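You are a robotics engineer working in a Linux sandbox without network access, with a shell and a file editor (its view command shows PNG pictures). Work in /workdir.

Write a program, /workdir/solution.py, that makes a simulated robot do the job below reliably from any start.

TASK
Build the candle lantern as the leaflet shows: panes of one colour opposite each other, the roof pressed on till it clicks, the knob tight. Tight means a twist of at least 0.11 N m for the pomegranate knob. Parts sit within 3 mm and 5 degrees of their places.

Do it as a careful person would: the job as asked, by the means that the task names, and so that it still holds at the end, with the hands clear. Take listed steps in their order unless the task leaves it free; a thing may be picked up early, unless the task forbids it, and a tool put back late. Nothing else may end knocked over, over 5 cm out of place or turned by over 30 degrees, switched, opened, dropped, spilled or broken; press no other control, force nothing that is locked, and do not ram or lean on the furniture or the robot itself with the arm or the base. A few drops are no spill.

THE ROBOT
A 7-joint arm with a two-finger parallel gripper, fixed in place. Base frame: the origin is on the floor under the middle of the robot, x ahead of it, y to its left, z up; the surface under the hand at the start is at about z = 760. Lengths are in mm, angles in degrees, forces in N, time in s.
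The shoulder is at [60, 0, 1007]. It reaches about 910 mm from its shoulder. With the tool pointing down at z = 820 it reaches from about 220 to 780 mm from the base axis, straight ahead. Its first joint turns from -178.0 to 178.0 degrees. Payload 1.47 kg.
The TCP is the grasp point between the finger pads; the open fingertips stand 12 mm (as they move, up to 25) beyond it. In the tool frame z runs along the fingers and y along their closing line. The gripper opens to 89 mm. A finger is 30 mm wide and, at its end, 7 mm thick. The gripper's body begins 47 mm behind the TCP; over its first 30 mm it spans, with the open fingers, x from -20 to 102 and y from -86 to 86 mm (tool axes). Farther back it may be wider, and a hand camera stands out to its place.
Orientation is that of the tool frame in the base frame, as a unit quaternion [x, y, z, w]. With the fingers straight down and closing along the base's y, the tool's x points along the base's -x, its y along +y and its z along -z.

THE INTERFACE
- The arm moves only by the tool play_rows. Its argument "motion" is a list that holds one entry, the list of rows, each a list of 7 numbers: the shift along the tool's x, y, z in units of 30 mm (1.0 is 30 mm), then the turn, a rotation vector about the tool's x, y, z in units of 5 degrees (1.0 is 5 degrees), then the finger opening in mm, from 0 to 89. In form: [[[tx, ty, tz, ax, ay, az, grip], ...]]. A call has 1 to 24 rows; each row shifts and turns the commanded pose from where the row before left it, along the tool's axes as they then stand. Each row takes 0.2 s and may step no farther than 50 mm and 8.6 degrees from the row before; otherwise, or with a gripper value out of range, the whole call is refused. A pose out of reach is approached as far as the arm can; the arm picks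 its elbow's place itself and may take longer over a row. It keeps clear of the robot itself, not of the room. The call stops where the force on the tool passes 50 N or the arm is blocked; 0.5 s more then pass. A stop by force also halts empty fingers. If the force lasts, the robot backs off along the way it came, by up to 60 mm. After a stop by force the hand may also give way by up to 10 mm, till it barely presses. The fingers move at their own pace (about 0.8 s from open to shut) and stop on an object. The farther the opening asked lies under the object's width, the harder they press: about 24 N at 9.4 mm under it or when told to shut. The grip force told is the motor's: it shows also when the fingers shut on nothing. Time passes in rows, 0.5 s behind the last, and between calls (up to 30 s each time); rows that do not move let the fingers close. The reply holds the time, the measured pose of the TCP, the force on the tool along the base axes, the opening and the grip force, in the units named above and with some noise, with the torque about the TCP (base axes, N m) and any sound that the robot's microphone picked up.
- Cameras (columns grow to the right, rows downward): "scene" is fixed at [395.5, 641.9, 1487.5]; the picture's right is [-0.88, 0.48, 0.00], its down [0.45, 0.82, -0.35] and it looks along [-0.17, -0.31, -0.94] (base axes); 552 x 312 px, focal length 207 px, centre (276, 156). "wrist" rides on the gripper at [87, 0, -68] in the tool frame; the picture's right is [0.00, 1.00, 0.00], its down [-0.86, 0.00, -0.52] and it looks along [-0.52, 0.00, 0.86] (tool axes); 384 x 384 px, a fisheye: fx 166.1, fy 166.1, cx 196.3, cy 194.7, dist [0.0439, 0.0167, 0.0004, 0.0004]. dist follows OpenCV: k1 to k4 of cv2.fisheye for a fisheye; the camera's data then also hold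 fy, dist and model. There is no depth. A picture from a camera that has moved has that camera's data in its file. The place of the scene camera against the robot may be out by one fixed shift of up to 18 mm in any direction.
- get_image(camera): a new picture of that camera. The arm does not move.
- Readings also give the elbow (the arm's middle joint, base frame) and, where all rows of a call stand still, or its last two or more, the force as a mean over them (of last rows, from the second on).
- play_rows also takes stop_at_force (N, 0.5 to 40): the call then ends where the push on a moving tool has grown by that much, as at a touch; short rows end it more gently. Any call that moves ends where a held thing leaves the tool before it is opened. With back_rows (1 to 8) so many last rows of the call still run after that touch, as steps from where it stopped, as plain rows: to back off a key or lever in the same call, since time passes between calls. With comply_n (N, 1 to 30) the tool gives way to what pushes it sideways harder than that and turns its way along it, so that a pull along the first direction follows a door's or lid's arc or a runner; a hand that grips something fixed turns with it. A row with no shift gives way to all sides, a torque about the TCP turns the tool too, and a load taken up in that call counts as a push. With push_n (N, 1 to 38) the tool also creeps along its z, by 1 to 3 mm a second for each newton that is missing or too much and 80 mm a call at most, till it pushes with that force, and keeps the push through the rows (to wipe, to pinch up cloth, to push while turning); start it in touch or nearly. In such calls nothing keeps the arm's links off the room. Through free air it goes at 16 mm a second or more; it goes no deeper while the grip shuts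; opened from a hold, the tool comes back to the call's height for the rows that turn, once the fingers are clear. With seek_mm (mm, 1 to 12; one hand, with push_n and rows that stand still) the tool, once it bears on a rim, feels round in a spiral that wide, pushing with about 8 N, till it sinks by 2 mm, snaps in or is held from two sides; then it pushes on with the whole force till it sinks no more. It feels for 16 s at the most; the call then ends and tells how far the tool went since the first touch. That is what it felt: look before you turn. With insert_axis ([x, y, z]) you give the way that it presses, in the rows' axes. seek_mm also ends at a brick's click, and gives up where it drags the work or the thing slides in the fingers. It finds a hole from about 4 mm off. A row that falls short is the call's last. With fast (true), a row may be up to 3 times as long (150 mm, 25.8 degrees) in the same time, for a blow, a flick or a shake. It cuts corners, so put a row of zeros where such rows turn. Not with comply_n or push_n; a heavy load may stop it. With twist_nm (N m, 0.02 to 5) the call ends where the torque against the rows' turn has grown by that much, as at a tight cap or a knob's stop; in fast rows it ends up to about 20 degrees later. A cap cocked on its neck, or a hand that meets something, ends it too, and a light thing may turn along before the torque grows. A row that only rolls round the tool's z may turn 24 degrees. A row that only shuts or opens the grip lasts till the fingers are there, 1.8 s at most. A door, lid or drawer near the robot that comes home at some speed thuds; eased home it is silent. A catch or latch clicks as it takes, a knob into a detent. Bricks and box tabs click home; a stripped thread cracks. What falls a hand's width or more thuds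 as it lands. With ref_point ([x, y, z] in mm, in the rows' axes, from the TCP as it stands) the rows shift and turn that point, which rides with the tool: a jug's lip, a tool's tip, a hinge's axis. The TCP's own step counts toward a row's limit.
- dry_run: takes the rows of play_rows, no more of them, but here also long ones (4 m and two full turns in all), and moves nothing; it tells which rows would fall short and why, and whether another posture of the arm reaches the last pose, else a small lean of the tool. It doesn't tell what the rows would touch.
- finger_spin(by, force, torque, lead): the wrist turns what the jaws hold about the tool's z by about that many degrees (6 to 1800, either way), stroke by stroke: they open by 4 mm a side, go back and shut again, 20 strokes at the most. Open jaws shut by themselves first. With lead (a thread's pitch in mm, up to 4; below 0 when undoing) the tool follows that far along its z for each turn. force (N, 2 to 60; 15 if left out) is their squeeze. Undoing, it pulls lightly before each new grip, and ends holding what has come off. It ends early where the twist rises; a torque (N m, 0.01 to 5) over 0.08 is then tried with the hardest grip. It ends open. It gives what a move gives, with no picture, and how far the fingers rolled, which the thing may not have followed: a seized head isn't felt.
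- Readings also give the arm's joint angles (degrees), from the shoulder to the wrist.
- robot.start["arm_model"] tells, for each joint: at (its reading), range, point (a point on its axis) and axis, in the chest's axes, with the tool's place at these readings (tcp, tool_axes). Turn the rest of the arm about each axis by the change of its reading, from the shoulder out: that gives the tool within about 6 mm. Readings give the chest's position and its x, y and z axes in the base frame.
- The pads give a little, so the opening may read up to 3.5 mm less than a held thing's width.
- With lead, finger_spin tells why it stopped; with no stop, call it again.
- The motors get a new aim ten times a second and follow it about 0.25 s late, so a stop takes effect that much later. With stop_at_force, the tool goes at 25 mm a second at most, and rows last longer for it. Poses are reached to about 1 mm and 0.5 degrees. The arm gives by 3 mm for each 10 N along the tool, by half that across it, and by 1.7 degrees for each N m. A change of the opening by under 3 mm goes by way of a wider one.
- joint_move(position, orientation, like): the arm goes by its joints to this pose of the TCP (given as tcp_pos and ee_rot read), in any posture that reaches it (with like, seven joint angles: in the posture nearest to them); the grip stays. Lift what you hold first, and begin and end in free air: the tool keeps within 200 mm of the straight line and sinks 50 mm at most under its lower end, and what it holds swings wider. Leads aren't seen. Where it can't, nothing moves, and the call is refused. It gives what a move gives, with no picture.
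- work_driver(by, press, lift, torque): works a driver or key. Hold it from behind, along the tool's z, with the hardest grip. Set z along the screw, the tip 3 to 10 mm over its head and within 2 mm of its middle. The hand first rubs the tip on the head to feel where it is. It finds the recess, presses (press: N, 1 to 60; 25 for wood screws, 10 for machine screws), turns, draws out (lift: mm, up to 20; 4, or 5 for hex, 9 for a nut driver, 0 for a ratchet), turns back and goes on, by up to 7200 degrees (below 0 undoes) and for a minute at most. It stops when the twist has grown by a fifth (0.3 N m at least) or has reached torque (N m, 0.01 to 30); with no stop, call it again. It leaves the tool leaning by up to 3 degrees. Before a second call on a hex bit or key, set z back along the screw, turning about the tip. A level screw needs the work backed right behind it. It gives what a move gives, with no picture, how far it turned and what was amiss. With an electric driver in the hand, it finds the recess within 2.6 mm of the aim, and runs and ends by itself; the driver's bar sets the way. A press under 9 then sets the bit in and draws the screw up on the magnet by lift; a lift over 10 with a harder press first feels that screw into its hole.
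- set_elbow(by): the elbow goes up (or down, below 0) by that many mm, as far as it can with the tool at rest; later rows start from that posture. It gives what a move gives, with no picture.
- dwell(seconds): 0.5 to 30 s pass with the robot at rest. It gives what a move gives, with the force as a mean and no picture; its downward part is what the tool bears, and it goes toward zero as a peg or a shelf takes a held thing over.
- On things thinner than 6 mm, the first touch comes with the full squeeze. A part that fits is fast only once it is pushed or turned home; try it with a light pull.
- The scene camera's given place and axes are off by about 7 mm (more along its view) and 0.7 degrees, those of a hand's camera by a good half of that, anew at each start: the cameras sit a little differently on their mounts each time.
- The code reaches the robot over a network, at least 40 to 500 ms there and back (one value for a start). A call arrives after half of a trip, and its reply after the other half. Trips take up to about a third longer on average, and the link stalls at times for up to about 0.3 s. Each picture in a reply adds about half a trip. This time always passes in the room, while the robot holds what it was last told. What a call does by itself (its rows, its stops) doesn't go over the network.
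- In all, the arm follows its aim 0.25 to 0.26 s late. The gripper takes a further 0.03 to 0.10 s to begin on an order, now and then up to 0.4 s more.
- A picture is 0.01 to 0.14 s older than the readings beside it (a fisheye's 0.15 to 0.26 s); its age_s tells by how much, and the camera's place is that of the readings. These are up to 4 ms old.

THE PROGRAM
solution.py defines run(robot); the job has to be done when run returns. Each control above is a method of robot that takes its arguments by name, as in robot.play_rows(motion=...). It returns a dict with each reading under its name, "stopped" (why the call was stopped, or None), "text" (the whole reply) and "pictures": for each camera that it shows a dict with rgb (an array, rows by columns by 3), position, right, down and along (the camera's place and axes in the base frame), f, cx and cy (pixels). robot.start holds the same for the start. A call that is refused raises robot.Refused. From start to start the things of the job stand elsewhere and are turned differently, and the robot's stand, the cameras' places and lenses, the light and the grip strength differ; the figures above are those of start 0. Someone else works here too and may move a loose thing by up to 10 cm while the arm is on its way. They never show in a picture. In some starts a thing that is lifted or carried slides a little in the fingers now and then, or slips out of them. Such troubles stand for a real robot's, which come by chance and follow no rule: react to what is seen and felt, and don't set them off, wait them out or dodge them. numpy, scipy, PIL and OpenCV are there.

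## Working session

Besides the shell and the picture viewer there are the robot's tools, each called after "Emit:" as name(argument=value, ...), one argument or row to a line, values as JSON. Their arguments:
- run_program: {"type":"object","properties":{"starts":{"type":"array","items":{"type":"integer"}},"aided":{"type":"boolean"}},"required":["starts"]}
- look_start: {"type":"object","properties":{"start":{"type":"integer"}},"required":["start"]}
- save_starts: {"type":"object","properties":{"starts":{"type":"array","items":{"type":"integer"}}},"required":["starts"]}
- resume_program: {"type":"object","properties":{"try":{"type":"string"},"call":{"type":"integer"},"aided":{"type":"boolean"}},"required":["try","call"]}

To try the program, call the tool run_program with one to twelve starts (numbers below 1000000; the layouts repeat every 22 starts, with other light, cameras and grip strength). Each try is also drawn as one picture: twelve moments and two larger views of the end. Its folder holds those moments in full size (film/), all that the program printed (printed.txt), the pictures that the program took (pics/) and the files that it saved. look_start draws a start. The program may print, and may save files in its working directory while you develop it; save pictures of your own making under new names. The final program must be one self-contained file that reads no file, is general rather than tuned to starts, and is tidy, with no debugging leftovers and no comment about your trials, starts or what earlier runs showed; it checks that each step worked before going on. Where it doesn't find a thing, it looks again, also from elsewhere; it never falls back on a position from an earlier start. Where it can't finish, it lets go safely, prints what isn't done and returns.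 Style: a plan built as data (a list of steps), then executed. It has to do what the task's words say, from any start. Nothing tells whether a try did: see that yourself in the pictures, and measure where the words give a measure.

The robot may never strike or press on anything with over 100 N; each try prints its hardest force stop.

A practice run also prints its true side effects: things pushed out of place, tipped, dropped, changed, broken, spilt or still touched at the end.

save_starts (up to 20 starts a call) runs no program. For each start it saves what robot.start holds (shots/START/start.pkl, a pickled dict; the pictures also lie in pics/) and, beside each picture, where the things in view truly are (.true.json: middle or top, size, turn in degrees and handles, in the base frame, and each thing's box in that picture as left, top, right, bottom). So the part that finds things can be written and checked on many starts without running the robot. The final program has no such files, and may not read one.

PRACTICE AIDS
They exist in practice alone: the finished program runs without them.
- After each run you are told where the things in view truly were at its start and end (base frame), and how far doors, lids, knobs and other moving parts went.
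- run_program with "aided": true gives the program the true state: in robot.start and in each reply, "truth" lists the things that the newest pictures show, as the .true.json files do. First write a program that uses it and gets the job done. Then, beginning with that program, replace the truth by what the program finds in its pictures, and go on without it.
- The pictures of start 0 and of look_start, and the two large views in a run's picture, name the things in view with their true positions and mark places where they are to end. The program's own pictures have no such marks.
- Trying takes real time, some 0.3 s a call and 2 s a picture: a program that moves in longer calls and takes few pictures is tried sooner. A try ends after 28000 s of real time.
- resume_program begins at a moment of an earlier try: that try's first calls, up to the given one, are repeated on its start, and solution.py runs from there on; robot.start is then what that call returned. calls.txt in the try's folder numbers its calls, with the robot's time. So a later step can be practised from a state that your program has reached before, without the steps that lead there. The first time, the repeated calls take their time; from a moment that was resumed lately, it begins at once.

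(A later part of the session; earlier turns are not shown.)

View /workdir/pics/m0.png

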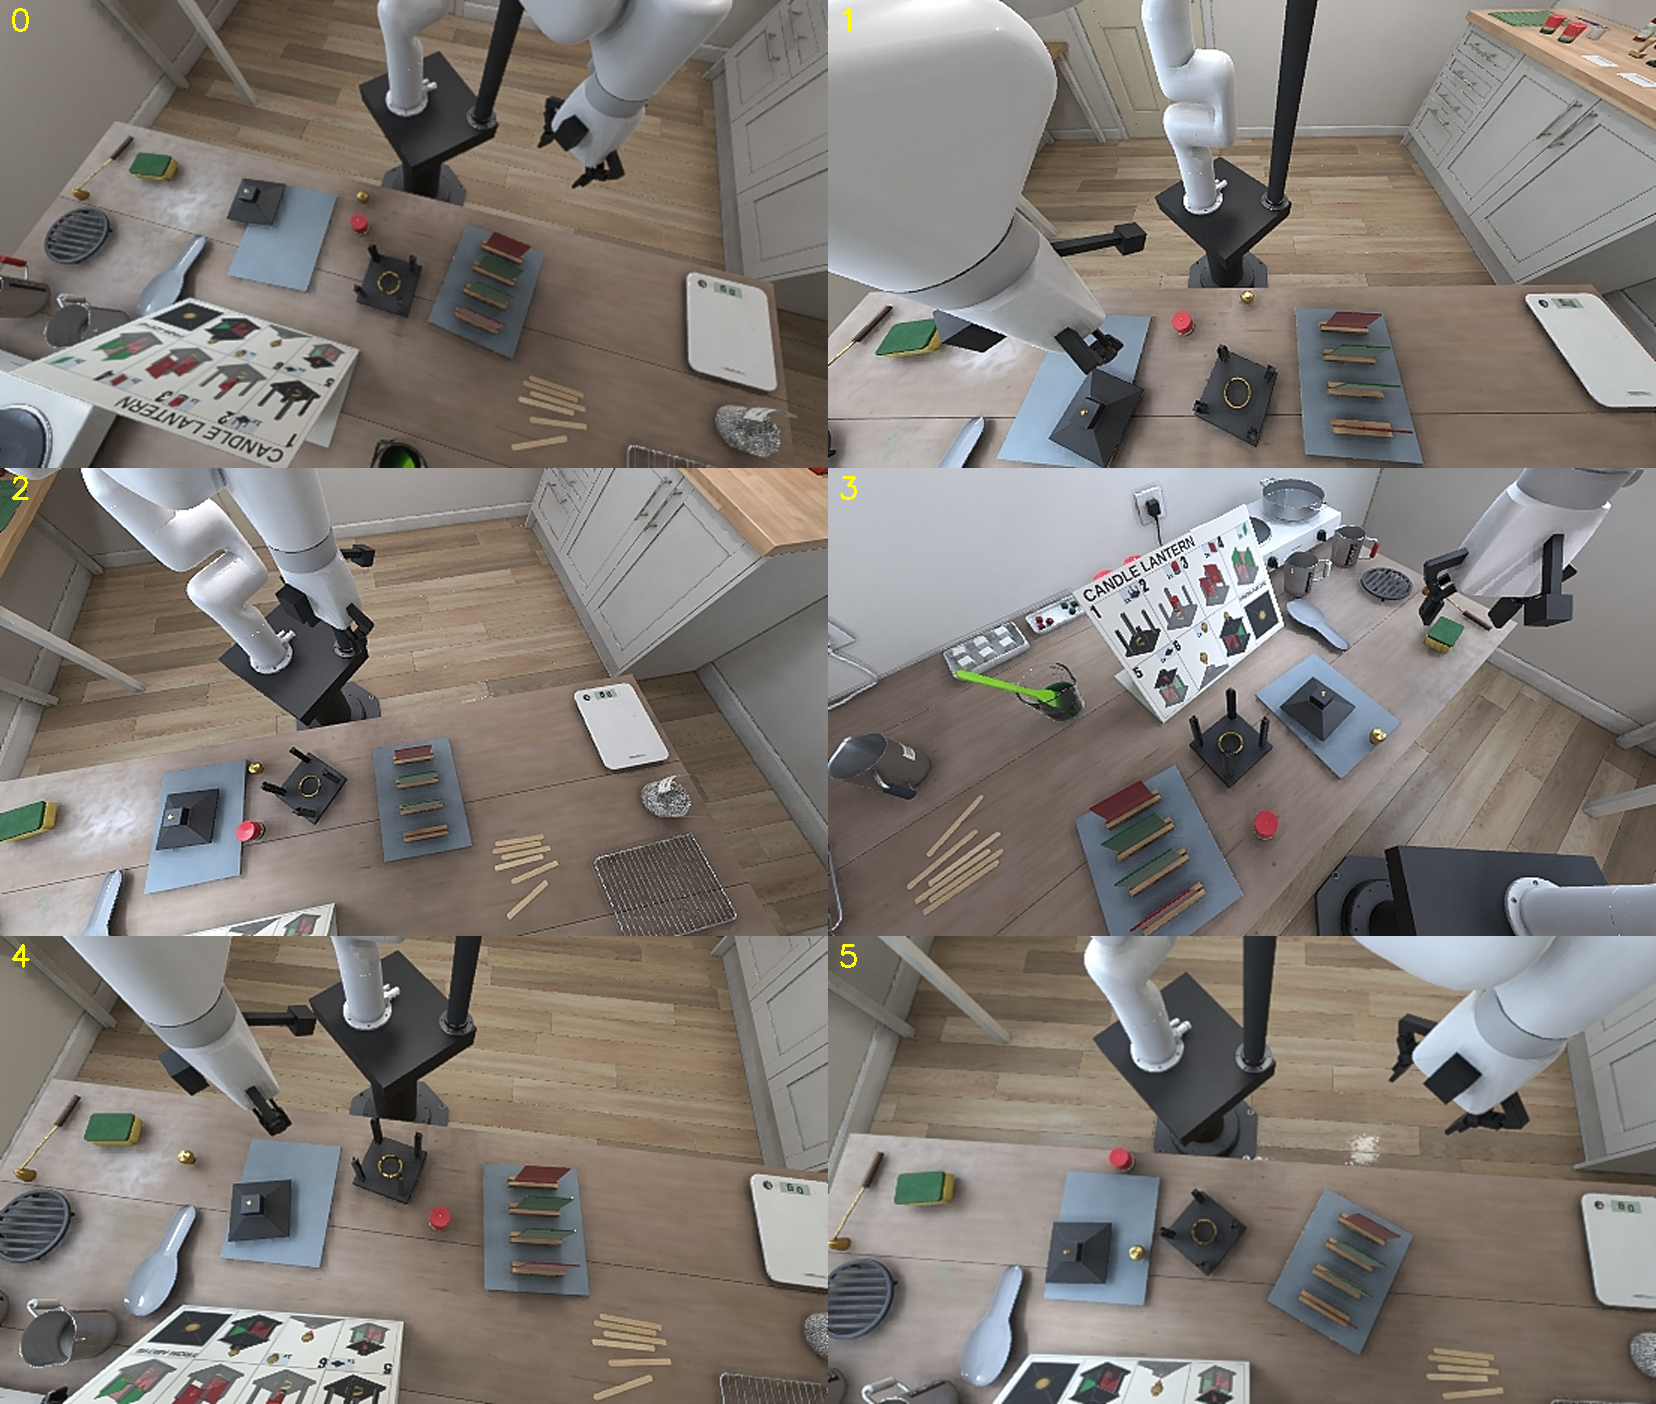

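View /workdir/pics/m1.png

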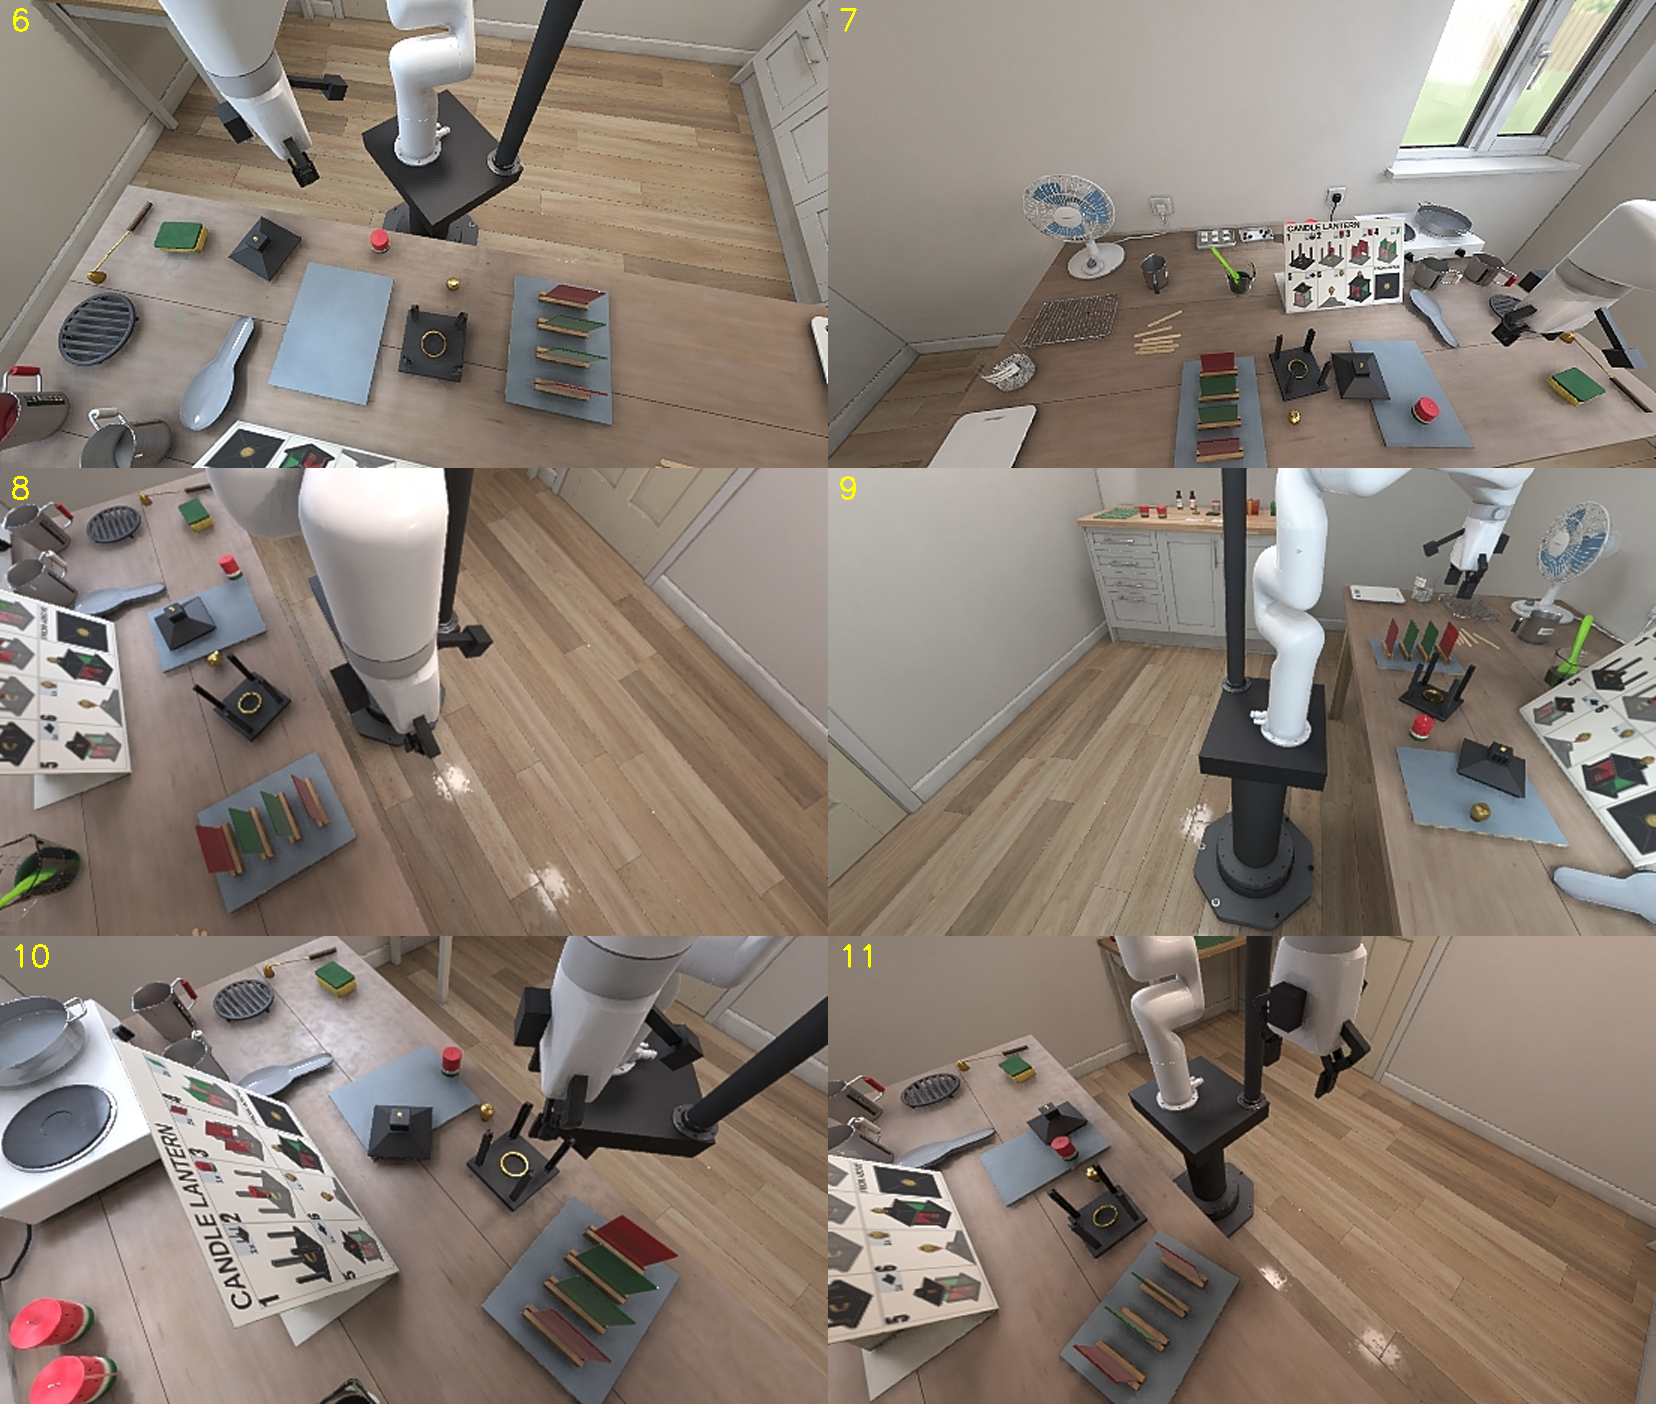

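View /workdir/pics/m2.png

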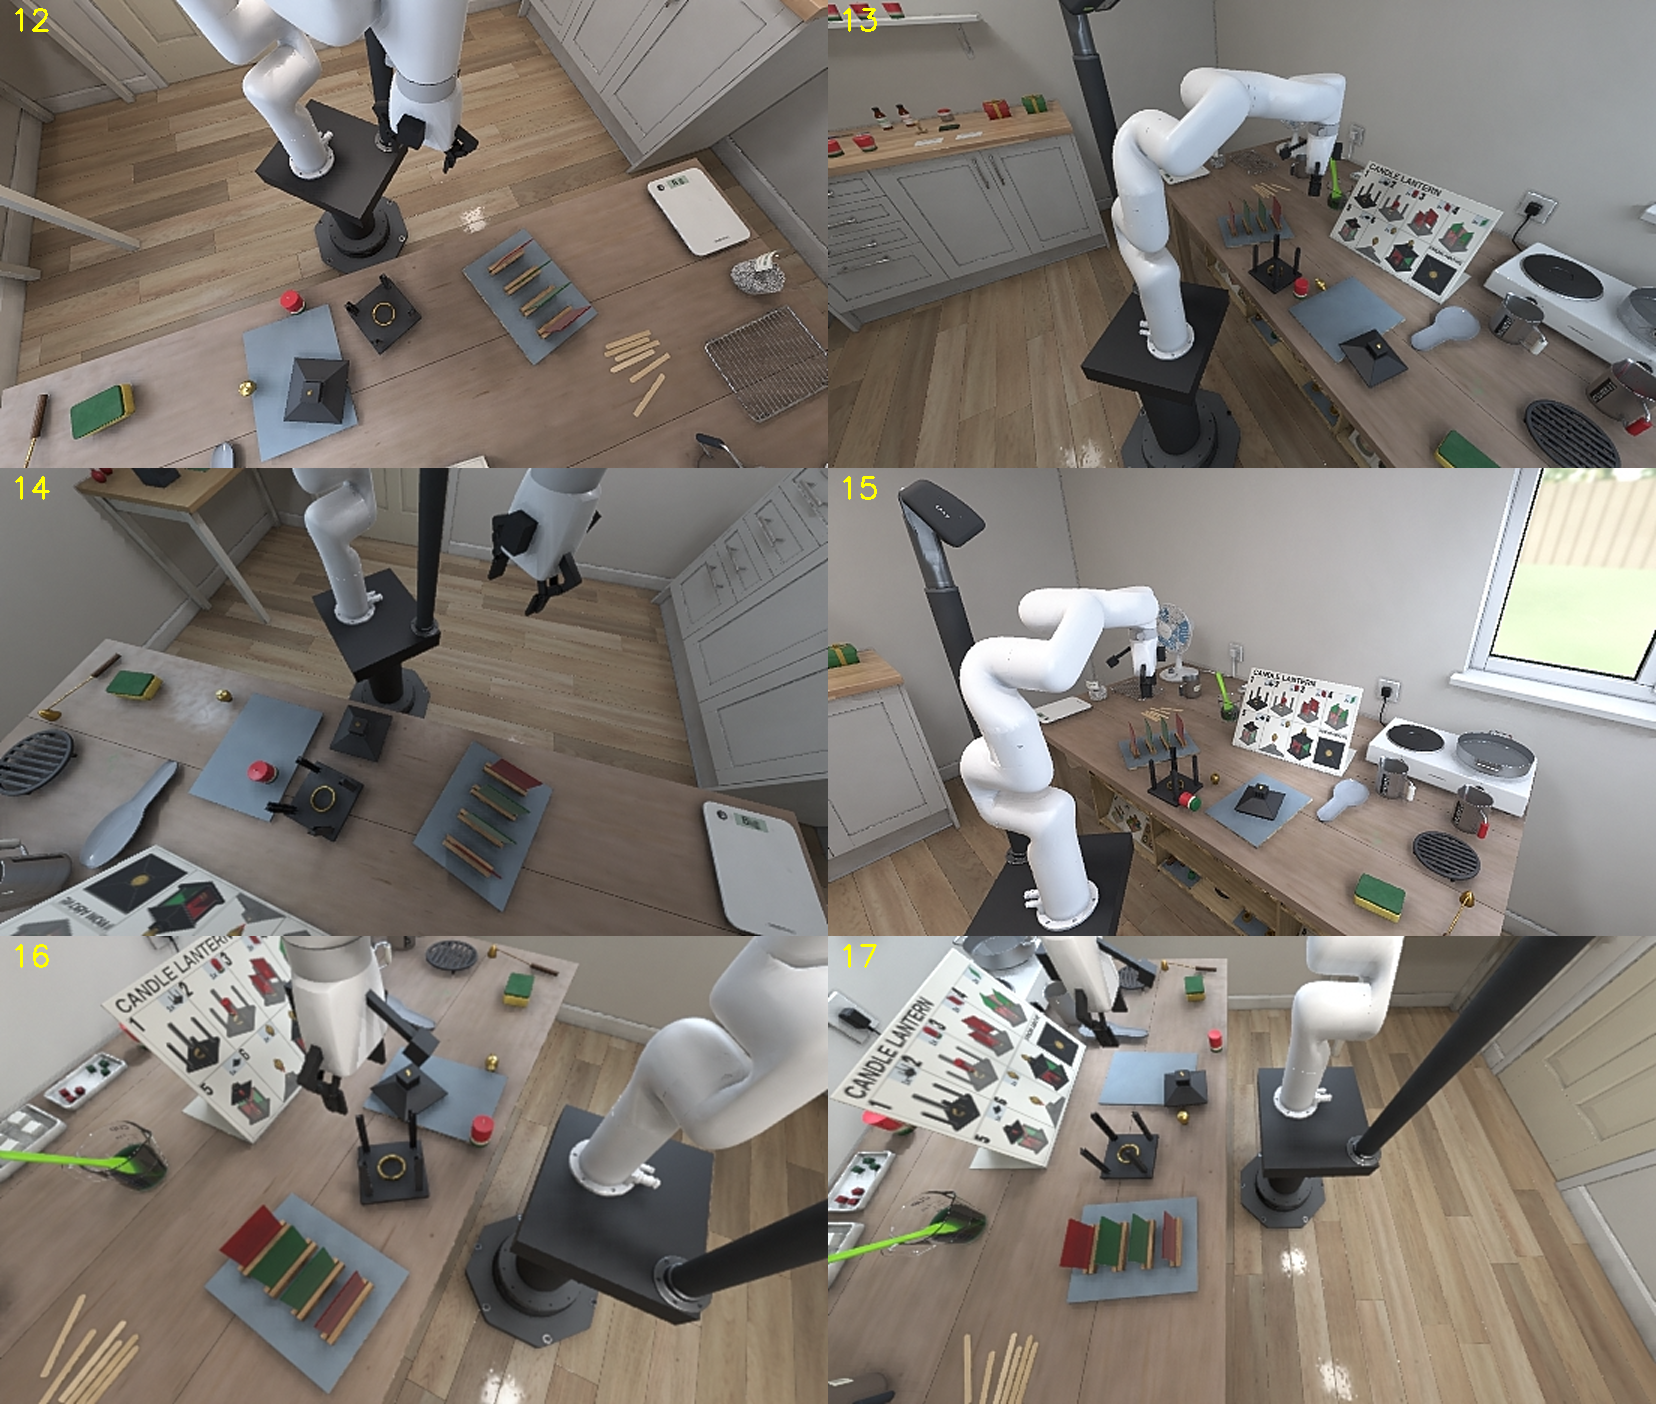

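```bash
cd /workdir; python3 - <<'E'
import json
for s in range(40):
    seen={}
    for c in('scene','wrist'):
        for x in json.load(open(f'shots/{s}/pics/000_{c}.true.json'))['things']:
            if x['name'] in ('lantern candle','lantern roof','pomegranate knob'): seen[x['name']]=x
    if s in (7,8,12,13,15,16,18,20,29,30,35,37): print(s,[(k[-6:],v['centre'],v['size'],v['tilt'],v['foot_top_z']) for k,v in seen.items()])
E
```

```text
7 [('candle', [419.0, 19.0, 795.0], [40.0, 40.0, 52.0], 0, [769.0, 821.0]), ('n roof', [526.0, 130.0, 800.0], [120.0, 120.0, 66.0], 7, [759.0, 841.0]), ('e knob', [450.0, 331.0, 780.0], [30.0, 30.0, 40.0], 0, [760.0, 800.0])]
8 [('candle', [337.0, -212.0, 790.0], [40.0, 40.0, 52.0], 15, [759.0, 822.0]), ('n roof', [490.0, -100.0, 802.0], [120.0, 120.0, 66.0], 0, [769.0, 835.0]), ('e knob', [453.0, 39.0, 775.0], [30.0, 30.0, 40.0], 73, [752.0, 798.0])]
12 [('candle', [426.0, 199.0, 790.0], [40.0, 40.0, 52.0], 15, [758.0, 822.0]), ('n roof', [556.0, 342.0, 802.0], [120.0, 120.0, 66.0], 0, [769.0, 835.0]), ('e knob', [614.0, 211.0, 789.0], [30.0, 30.0, 40.0], 0, [769.0, 809.0])]
13 [('candle', [386.0, 230.0, 786.0], [40.0, 40.0, 52.0], 0, [760.0, 812.0]), ('n roof', [585.0, 51.0, 799.0], [120.0, 120.0, 66.0], 5, [759.0, 838.0]), ('e knob', [444.0, 274.0, 775.0], [30.0, 30.0, 40.0], 73, [750.0, 800.0])]
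15 [('candle', [325.0, 282.0, 780.0], [40.0, 40.0, 52.0], 90, [757.0, 803.0]), ('n roof', [531.0, 263.0, 802.0], [120.0, 120.0, 66.0], 0, [769.0, 835.0]), ('e knob', [401.0, 389.0, 780.0], [30.0, 30.0, 40.0], 0, [760.0, 800.0])]
16 [('candle', [296.0, 62.0, 795.0], [40.0, 40.0, 52.0], 0, [769.0, 821.0]), ('n roof', [475.0, 16.0, 802.0], [120.0, 120.0, 66.0], 0, [769.0, 835.0]), ('e knob', [345.0, -144.0, 775.0], [30.0, 30.0, 40.0], 74, [750.0, 799.0])]
18 [('candle', [459.0, 300.0, 790.0], [40.0, 40.0, 52.0], 17, [759.0, 822.0]), ('n roof', [590.0, 74.0, 800.0], [120.0, 120.0, 66.0], 5, [759.0, 840.0]), ('e knob', [322.0, 345.0, 780.0], [30.0, 30.0, 40.0], 0, [760.0, 800.0])]
20 [('candle', [282.0, -119.0, 790.0], [40.0, 40.0, 52.0], 16, [758.0, 823.0]), ('n roof', [389.0, -171.0, 799.0], [120.0, 120.0, 66.0], 6, [759.0, 839.0]), ('e knob', [343.0, 74.0, 780.0], [30.0, 30.0, 40.0], 0, [760.0, 800.0])]
29 [('candle', [419.0, 19.0, 795.0], [40.0, 40.0, 52.0], 0, [769.0, 821.0]), ('n roof', [526.0, 130.0, 800.0], [120.0, 120.0, 66.0], 7, [759.0, 841.0]), ('e knob', [450.0, 331.0, 780.0], [30.0, 30.0, 40.0], 0, [760.0, 800.0])]
30 [('candle', [337.0, -212.0, 790.0], [40.0, 40.0, 52.0], 15, [759.0, 822.0]), ('n roof', [490.0, -100.0, 802.0], [120.0, 120.0, 66.0], 0, [769.0, 835.0]), ('e knob', [453.0, 39.0, 775.0], [30.0, 30.0, 40.0], 73, [752.0, 798.0])]
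35 [('candle', [386.0, 230.0, 786.0], [40.0, 40.0, 52.0], 0, [760.0, 812.0]), ('n roof', [585.0, 51.0, 799.0], [120.0, 120.0, 66.0], 5, [759.0, 838.0]), ('e knob', [444.0, 274.0, 775.0], [30.0, 30.0, 40.0], 73, [750.0, 800.0])]
37 [('candle', [325.0, 282.0, 780.0], [40.0, 40.0, 52.0], 90, [757.0, 803.0]), ('n roof', [531.0, 263.0, 802.0], [120.0, 120.0, 66.0], 0, [769.0, 835.0]), ('e knob', [401.0, 389.0, 780.0], [30.0, 30.0, 40.0], 0, [760.0, 800.0])]
```

Emit:
look_start(
  start=15,
)

```text
time_s: 0.0
tcp_pos: [219.8, 424.3, 1087.8]
ee_rot: [0.0, 1.0, 0.0, 0.0]
force: [0.5, 0.1, -0.5]
wrist_torque: [-0.02, -0.03, 0.01]
gripper_width: 89.3
grip_force: 0.1
joint angles: [68.8, -4.8, 0.5, 102.5, 0.0, 82.4, -110.7]
elbow: [73.9, 28.0, 1300.3]
chest position: [0.0, -0.1, 1006.9]
chest axes: [[1.0, 0.0004, 0.0], [-0.0004, 1.0, 0.0], [0.0, 0.0, 1.0]]
pictures: runs/003_start15/pics/000_scene.png, runs/003_start15/pics/000_wrist.png
```

```bash
mkdir -p /workdir/dev && cd /workdir && cat > dev/xlib.py <<'E'
import pickle, time
import numpy as np, cv2
from scipy.spatial.transform import Rotation as Rot
np.set_printoptions(precision=2, suppress=True, linewidth=160)
R0=np.diag([-1.,1.,-1.])
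def rz(a): return Rot.from_euler('z',a,degrees=True).as_matrix()
def ry(a): return Rot.from_euler('y',a,degrees=True).as_matrix()
def rx(a): return Rot.from_euler('x',a,degrees=True).as_matrix()
def down(psi,tilt=0): return rz(psi)@R0@ry(tilt)
def wrap(a,p=360): return (a+p/2)%p-p/2
class Arm:
    def __init__(s,robot):
        s.r=robot; s.note(robot.start); s.grip=float(min(89,robot.start['gripper_width'])); s.log=[]
    def note(s,d):
        s.d=d; s.p=np.array(d['tcp_pos'],float); s.R=Rot.from_quat(d['ee_rot']).as_matrix(); s.q=np.array(d['joint angles']); return d
    def psi(s): return np.degrees(np.arctan2(-s.R[0,1],s.R[1,1]))
    def rows(s,poses,grip):
        p,R=s.p,s.R; out=[]
        for p2,R2 in poses:
            out.append([*map(float,R.T@(p2-p)/30),*map(float,Rot.from_matrix(R.T@R2).as_rotvec(degrees=True)/5),float(grip)])
            p,R=p2,R2
        return out
    def play(s,rows,**k): return s.note(s.r.play_rows(motion=[rows],**k))
    def go(s,p,R,grip=None,step=40,deg=8,**k):
        p=np.array(p,float)
        if grip is not None: s.grip=grip
        psi0=s.psi(); psi1=np.degrees(np.arctan2(-R[0,1],R[1,1]))
        dj1=wrap(np.degrees(np.arctan2(p[1],p[0]-60)-np.arctan2(s.p[1],s.p[0]-60)))
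        d=wrap(psi1-psi0)
        d=min((d,d+360,d-360),key=lambda x:abs(s.q[6]+dj1-x)) if abs(s.q[6]+dj1-d)>178 else d
        T0=rz(-psi0)@s.R; T1=rz(-psi1)@R; rv=Rot.from_matrix(T0.T@T1).as_rotvec()
        n=int(max(1,np.ceil(np.linalg.norm(p-s.p)/step),np.ceil((abs(d)+np.degrees(np.linalg.norm(rv)))/deg)))
        p0=s.p.copy()
        poses=[(p0+(p-p0)*i/n, rz(psi0+d*i/n)@T0@Rot.from_rotvec(rv*i/n).as_matrix()) for i in range(1,n+1)]
        for i in range(0,n,24):
            r=s.play(s.rows(poses[i:i+24],s.grip),**k)
            if r['stopped']: print('stopped',r['stopped']); break
        return r
    def shot(s,tag,cam='wrist'):
        d=s.note(s.r.get_image(camera=cam)); pic=d['pictures'][cam]
        s.log.append(dict(tag=tag,p=s.p,R=s.R,pic=pic,w=d['gripper_width'],truth=d.get('truth')))
        return pic
    def save(s,name): pickle.dump(s.log,open(name,'wb'))
    def view(s,target,psi,dist,tilt=0,off=0):
        R=down(psi,tilt); c=np.array([87,0,-68.]); a=ry(off)@np.array([-.518,0,.855])
        p=np.array(target)-R@(c+a*dist)
        return p,R
E
cat > dev/e1.py <<'E'
def run(robot):
    a=Arm(robot)
    T={t['name']+str(i if 'pane' in t['name'] else ''):t for i,t in enumerate(robot.start['truth']['things'] if isinstance(robot.start['truth'],dict) else robot.start['truth'])}
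    print(T.keys())
    F=np.array(T['lantern frame']['centre']); y=T['lantern frame']['yaw']
    r=a.go([F[0],F[1],1020],down(y)); print(r['text'],r.keys(),list(r['pictures']))
    print(a.p,a.psi())
    r=a.go([F[0],F[1],1020],down(y)); print(a.p,a.psi())
    a.shot('high')
    r=a.go([F[0],F[1],910],down(y),grip=89); a.shot('above'); a.shot('s','scene')
    for dpsi in (45,90):
        a.go([F[0],F[1],910],down(y+dpsi)); a.shot('above')
    a.go([F[0],F[1],930],down(y+90))
    R=down(y+90); 
    a.go(np.array([F[0],F[1],905])-R@[87,0,0],R); a.shot('over')
    a.go(np.array([F[0],F[1],905])-R@[87+45,45,0],R); a.shot('overpost')
    a.go([F[0],F[1],1000],down(y+90),grip=0); a.play([[0,0,0,0,0,0,0]]*5); a.shot('shut')
    for n,h in (('lantern candle',835),('pomegranate knob',820),('lantern roof',855)):
        P=np.array(T[n]['centre']); psi=np.degrees(np.arctan2(P[1],P[0]-60))-90
        if n=='lantern roof': psi=T[n]['yaw']
        a.go([P[0],P[1],1000],down(psi),grip=89); a.shot(n)
        a.go([P[0],P[1],h],down(psi)); a.shot(n)
        R=down(psi); a.go(np.array([P[0],P[1],h])-R@[50,0,0],R); a.shot(n)
        a.go([P[0],P[1],1000],down(psi))
    k=[k for k in T if 'green' in k][0]
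    P=np.array(T[k]['centre']); psi=T[k]['yaw']
    a.go([P[0],P[1],1000],down(psi)); a.shot('pane')
    a.go([P[0],P[1],910],down(psi)); a.shot('pane')
    a.go([P[0],P[1],910],down(psi-90)); a.shot('pane')
    a.go([P[0],P[1],1000],down(psi-90))
    print(a.d['text'])
    a.save('e1.pkl')
E
cat dev/xlib.py dev/e1.py > solution.py
```

```text
(no output)
```

Emit:
run_program(
  starts=[0],
  aided=true,
)

```text
start 0: the program crashed; ended at 5 s after 3 calls; force stops 0; side effects: none; picture: runs/004_start0/film.png
truly, at the start (base frame, mm): lantern frame middle [372.0, 486.0, 819.0], turned -136.0 degrees; lantern candle middle [368.0, 326.0, 786.0], turned -156.0 degrees; red glass pane middle [103.0, 552.0, 821.0], turned -53.0 degrees; green glass pane middle [149.0, 587.0, 821.0], turned -53.0 degrees; red glass pane middle [242.0, 657.0, 821.0], turned -53.0 degrees; green glass pane middle [196.0, 622.0, 821.0], turned -53.0 degrees; lantern roof middle [571.0, 130.0, 802.0], turned -38.0 degrees; pomegranate knob middle [328.0, 256.0, 780.0], turned 146.0 degrees; glass pane board middle [173.0, 604.0, 773.0], turned -53.0 degrees
truly, at the end (base frame, mm): lantern frame middle [372.0, 486.0, 819.0], turned -136.0 degrees; lantern candle middle [368.0, 326.0, 786.0], turned -156.0 degrees; red glass pane middle [103.0, 552.0, 821.0], turned -53.0 degrees; green glass pane middle [149.0, 587.0, 821.0], turned -53.0 degrees; red glass pane middle [242.0, 657.0, 821.0], turned -53.0 degrees; green glass pane middle [196.0, 622.0, 821.0], turned -53.0 degrees; lantern roof middle [571.0, 130.0, 802.0], turned -38.0 degrees; pomegranate knob middle [328.0, 256.0, 780.0], turned 146.0 degrees; glass pane board middle [173.0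, 604.0, 773.0], turned -53.0 degrees; lantern leaflet middle [714.0, 502.0, 893.0], turned -45.0 degrees; lantern roof board middle [542.0, 243.0, 764.0], turned -41.0 degrees; glass measuring jug middle [514.0, 827.0, 809.0], turned -87.0 degrees
dict_keys(['lantern frame', 'lantern candle', 'red glass pane2', 'green glass pane3', 'red glass pane4', 'green glass pane5', 'lantern roof', 'pomegranate knob', 'glass pane board8'])
time_s: 4.1
tcp_pos: [372.5, 486.5, 1021.3]
ee_rot: [0.927, 0.376, -0.001, 0.0]
force: [0.6, -0.2, 0.7]
wrist_torque: [-0.05, 0.02, 0.02]
gripper_width: 88.8
grip_force: 0.1
joint angles: [75.1, 21.8, -22.8, 81.4, 8.5, 78.7, 7.8]
elbow: [123.2, 145.1, 1260.5]
joints allow a turn about the tool's z of: [190.0, -190.0]
chest position: [-0.0, -0.0, 1007.0]
chest axes: [[1.0, 0.0, 0.0], [0.0, 1.0, 0.0], [0.0, 0.0, 1.0]] dict_keys(['stopped', 'text', 'time_s', 'tcp_pos', 'ee_rot', 'force', 'wrist_torque', 'gripper_width', 'grip_force', 'joint angles', 'elbow', "joints allow a turn about the tool's z of", 'chest position', 'chest axes', 'truth', 'pictures']) []
[ 372.5  486.5 1021.3] -135.8441566090561
[ 372.   485.4 1019. ] -135.95046748582635
Traceback (most recent call last):
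  File "solution.py", line 56, in run
    a.shot('high')
    ~~~~~~^^^^^^^^
  File "solution.py", line 40, in shot
    d=s.note(s.r.get_image(camera=cam)); pic=d['pictures'][cam]
  File "solution.py", line 15, in note
    s.d=d; s.p=np.array(d['tcp_pos'],float); s.R=Rot.from_quat(d['ee_rot']).as_matrix(); s.q=np.array(d['joint angles']); return d
                        ~^^^^^^^^^^^
KeyError: 'tcp_pos'
```

```bash
cd /workdir && python3 - <<'E'
s=open('dev/xlib.py').read()
s=s.replace("d=s.note(s.r.get_image(camera=cam)); pic","d=s.r.get_image(camera=cam); pic").replace("w=d['gripper_width']","w=s.d['gripper_width']")
open('dev/xlib.py','w').write(s)
s=open('dev/e1.py').read()
s=s.replace("""    r=a.go([F[0],F[1],1020],down(y)); print(a.p,a.psi())
""","""    for i in range(3):
        r=a.play([[0,0,0,0,0,0,89]]); print(r['time_s'],a.p,a.psi())
    for i in range(4):
        r=a.play([[0,0,1/30,0,0,0,89]]); print(r['time_s'],a.p,a.psi())
    r=robot.dwell(seconds=1); print(r['text'])
    r=robot.get_image(camera='wrist'); print(r['text'],r.keys(),{k:v for k,v in r['pictures']['wrist'].items() if k!='rgb'})
""")
open('dev/e1.py','w').write(s)
E
cat dev/xlib.py dev/e1.py > solution.py
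```

```text
(no output)
```

Emit:
run_program(
  starts=[0],
  aided=true,
)

```text
start 0: the program ran to its end; ended at 63 s after 54 calls; force stops 0; side effects: none; picture: runs/005_start0/film.png
truly, at the start (base frame, mm): lantern frame middle [372.0, 486.0, 819.0], turned -136.0 degrees; lantern candle middle [368.0, 326.0, 786.0], turned -156.0 degrees; red glass pane middle [103.0, 552.0, 821.0], turned -53.0 degrees; green glass pane middle [149.0, 587.0, 821.0], turned -53.0 degrees; red glass pane middle [242.0, 657.0, 821.0], turned -53.0 degrees; green glass pane middle [196.0, 622.0, 821.0], turned -53.0 degrees; lantern roof middle [571.0, 130.0, 802.0], turned -38.0 degrees; pomegranate knob middle [328.0, 256.0, 780.0], turned 146.0 degrees; glass pane board middle [173.0, 604.0, 773.0], turned -53.0 degrees
truly, at the end (base frame, mm): lantern frame middle [372.0, 486.0, 819.0], turned -136.0 degrees; lantern candle middle [317.0, 400.0, 786.0], turned -154.0 degrees; red glass pane middle [103.0, 552.0, 821.0], turned -53.0 degrees; green glass pane middle [149.0, 587.0, 821.0], turned -53.0 degrees; red glass pane middle [242.0, 657.0, 821.0], turned -53.0 degrees; green glass pane middle [196.0, 622.0, 821.0], turned -53.0 degrees; lantern roof middle [571.0, 130.0, 802.0], turned -38.0 degrees; pomegranate knob middle [328.0, 256.0, 780.0], turned 146.0 degrees; glass pane board middle [173.0, 604.0, 773.0], turned -53.0 degrees; craft stick middle [166.0, 852.0, 761.0], turned -47.0 degrees; craft stick middle [182.0, 853.0, 761.0], turned -46.0 degrees; craft stick middle [207.0, 871.0, 761.0], turned -43.0 degrees; craft stick middle [181.0, 875.0, 761.0], turned -45.0 degrees; craft stick middle [205.0, 908.0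, 761.0], turned -36.0 degrees; craft stick middle [259.0, 917.0, 761.0], turned -21.0 degrees
dict_keys(['lantern frame', 'lantern candle', 'red glass pane2', 'green glass pane3', 'red glass pane4', 'green glass pane5', 'lantern roof', 'pomegranate knob', 'glass pane board8'])
time_s: 4.2
tcp_pos: [372.4, 486.3, 1021.3]
ee_rot: [0.928, 0.373, -0.001, 0.0]
force: [0.7, -0.4, 0.7]
wrist_torque: [-0.04, 0.03, 0.02]
gripper_width: 88.8
grip_force: 0.1
joint angles: [75.6, 21.7, -23.4, 81.5, 8.6, 78.5, 8.1]
elbow: [122.2, 145.1, 1260.5]
joints allow a turn about the tool's z of: [190.0, -190.0]
chest position: [-0.0, -0.0, 1007.0]
chest axes: [[1.0, 0.0, 0.0], [0.0, 1.0, 0.0], [0.0, 0.0, 1.0]] dict_keys(['stopped', 'text', 'time_s', 'tcp_pos', 'ee_rot', 'force', 'wrist_torque', 'gripper_width', 'grip_force', 'joint angles', 'elbow', "joints allow a turn about the tool's z of", 'chest position', 'chest axes', 'truth', 'pictures']) []
[ 372.4  486.3 1021.3] -136.20573847837292
5.1 [ 372.5  486.4 1021.1] -136.09947048893216
6.1 [ 372.5  486.4 1021.1] -136.0994308016209
7.0 [ 372.5  486.4 1021.1] -136.0994308016209
8.0 [ 372.4  486.4 1019.9] -136.09947048893216
9.0 [ 372.2  486.3 1018.3] -136.09947048893216
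9.9 [ 372.2  486.4 1017.5] -136.09947048893216
10.8 [ 373.3  485.8 1016.5] -136.0994308016209
time_s: 12.7
tcp_pos: [373.2, 485.8, 1016.5]
ee_rot: [0.928, 0.374, -0.001, 0.0]
force: [0.0, 0.1, -0.3]
mean force: [-0.01, 0.12, 0.0]
wrist_torque: [-0.02, 0.0, 0.01]
gripper_width: 88.8
grip_force: 0.1
joint angles: [75.5, 21.7, -23.3, 82.3, 8.6, 77.8, 7.9]
elbow: [119.9, 141.6, 1261.0]
chest position: [-0.0, -0.0, 1007.0]
chest axes: [[1.0, 0.0, 0.0], [0.0, 1.0, 0.0], [0.0, 0.0, 1.0]]
taken dict_keys(['stopped', 'text', 'taken', 'truth', 'pictures']) {'position': array([ 434.6,  545.8, 1084.3]), 'right': array([ 0.69, -0.72,  0.  ]), 'down': array([-0.62, -0.59,  0.52]), 'along': array([-0.37, -0.36, -0.86]), 'f': 166.1, 'cx': 196.3, 'cy': 194.7, 'fy': 166.1, 'dist': array([0.04, 0.02, 0.  , 0.  ]), 'model': 'fisheye', 'age_s': 0.225}
time_s: 63.1
tcp_pos: [146.5, 586.7, 999.8]
ee_rot: [0.948, 0.317, 0.0, 0.001]
force: [0.4, 0.0, 0.5]
wrist_torque: [0.0, 0.04, 0.03]
gripper_width: 89.1
grip_force: 0.0
joint angles: [93.2, 24.5, -15.2, 80.0, 6.3, 76.4, 40.8]
elbow: [62.6, 166.7, 1251.2]
joints allow a turn about the tool's z of: [140.0, -220.0]
chest position: [-0.0, -0.0, 1007.0]
chest axes: [[1.0, 0.0, 0.0], [0.0, 1.0, 0.0], [0.0, 0.0, 1.0]]
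```

```bash
cd /workdir && ls runs/005_start0 runs/005_start0/* | head -60; cat > dev/mont.py <<'E'
import pickle,sys,cv2,numpy as np
def mont(ims,cols,name):
    h=max(i.shape[0] for i in ims); w=max(i.shape[1] for i in ims)
    ims=[cv2.copyMakeBorder(i,0,h-i.shape[0],0,w-i.shape[1],0) for i in ims]
    while len(ims)%cols: ims.append(np.zeros_like(ims[0]))
    cv2.imwrite(name,np.vstack([np.hstack(ims[i:i+cols]) for i in range(0,len(ims),cols)]))
def up(rgb,k,box=None,g=1.0):
    im=rgb[:,:,::-1]
    if box: im=im[box[1]:box[3],box[0]:box[2]]
    if g!=1: im=(255*(im/255.)**g).astype(np.uint8)
    return cv2.resize(np.ascontiguousarray(im),None,fx=k,fy=k,interpolation=cv2.INTER_CUBIC)
if __name__=='__main__':
    L=pickle.load(open(sys.argv[1],'rb'))
    idx=eval(sys.argv[2]); k=float(sys.argv[3]); cols=int(sys.argv[4]); box=eval(sys.argv[5]) if len(sys.argv)>5 else None
    g=float(sys.argv[6]) if len(sys.argv)>6 else 1
    ims=[]
    for i in idx:
        im=up(L[i]['pic']['rgb'],k,box,g); cv2.putText(im,f"{i} {L[i]['tag']}",(5,18),0,.55,(0,255,255),1); ims.append(im)
    mont(ims,cols,'pics/v.png')
E
python3 dev/mont.py runs/005_start0/e1.pkl "[0,1,3,4,5,6]" 1.4 3
```

```text
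runs/005_start0/calls.txt
runs/005_start0/e1.pkl
runs/005_start0/film.png
runs/005_start0/printed.txt
runs/005_start0/solution.py

runs/005_start0:
calls.txt
e1.pkl
film
film.png
pics
printed.txt
solution.py

runs/005_start0/film:
00_0s.png
01_5s.png
02_11s.png
03_16s.png
04_22s.png
05_27s.png
06_39s.png
07_44s.png
08_50s.png
09_56s.png
10_61s.png
11_63s.png

runs/005_start0/pics:
000_scene.json
000_scene.png
000_wrist.json
000_wrist.png
012_wrist.json
012_wrist.png
013_wrist.json
013_wrist.png
015_wrist.json
015_wrist.png
016_scene.json
016_scene.png
018_wrist.json
018_wrist.png
020_wrist.json
020_wrist.png
024_wrist.json
024_wrist.png
026_wrist.json
026_wrist.png
030_wrist.json
030_wrist.png
032_wrist.json
032_wrist.png
035_wrist.json
035_wrist.png
037_wrist.json
037_wrist.png
040_wrist.json
040_wrist.png
```

View /workdir/pics/v.png

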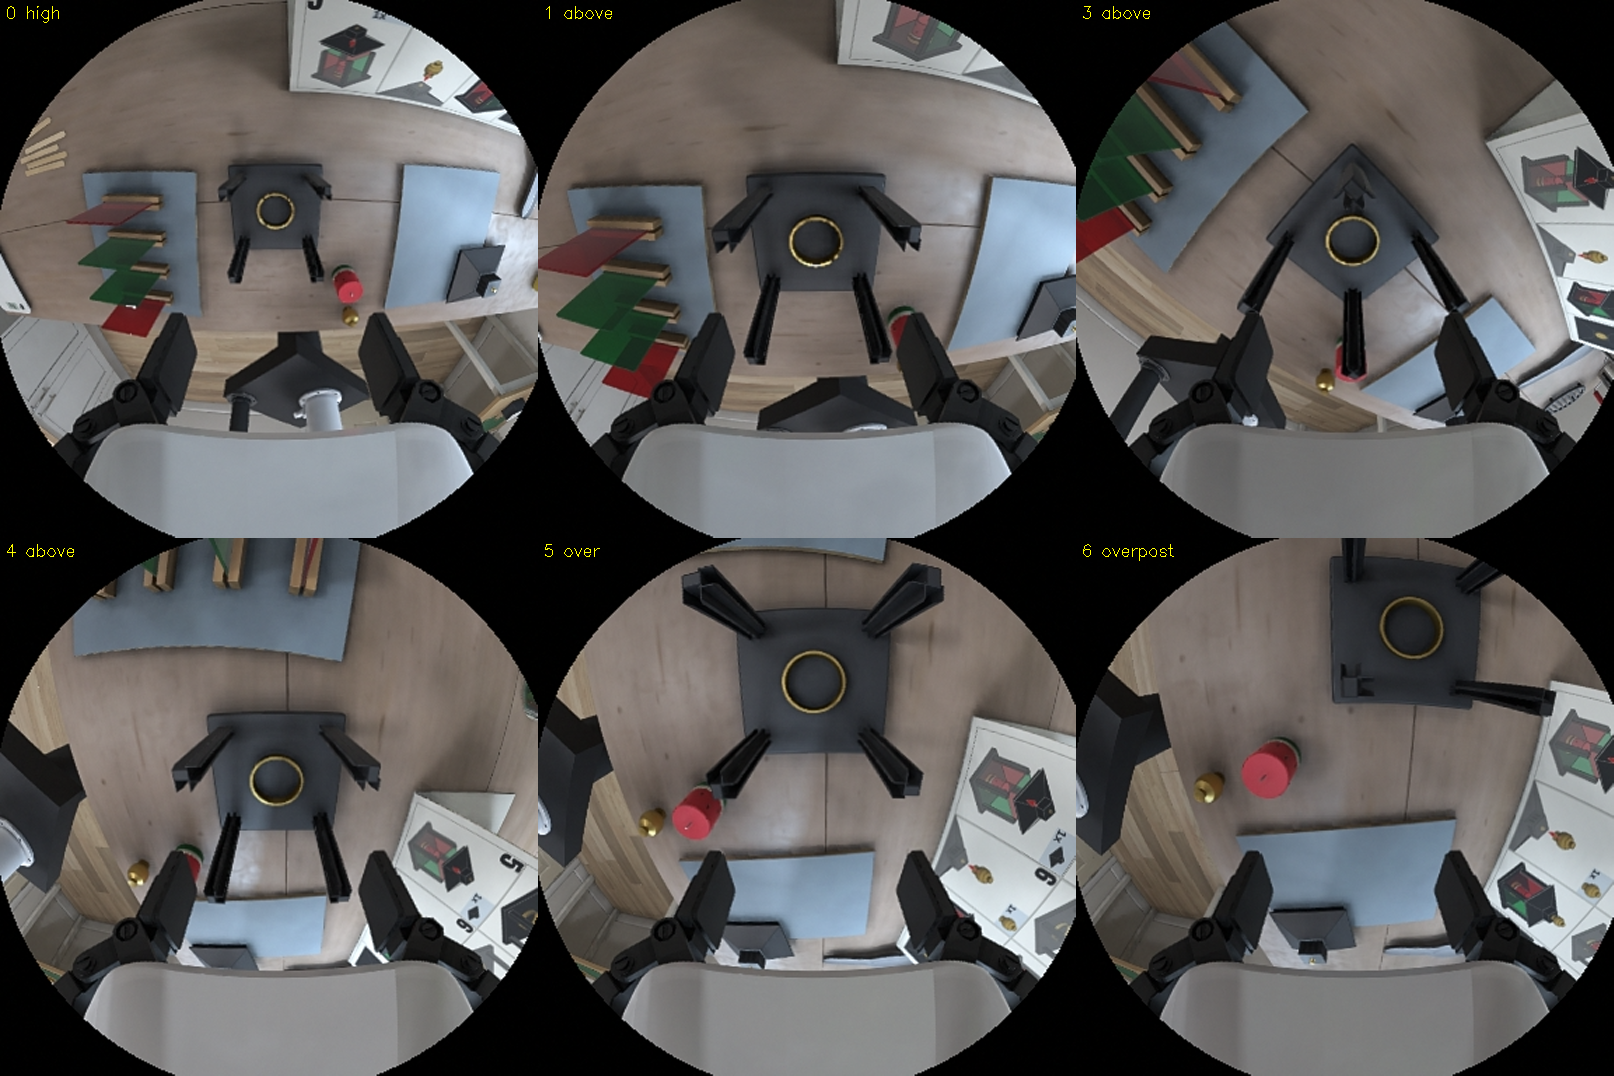

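```bash
cd /workdir && python3 dev/mont.py runs/005_start0/e1.pkl "[7,12,13,15,16,18,19,17,2]" 1.8 3 "(50,40,340,300)" 0.7
```

```text
(no output)
```

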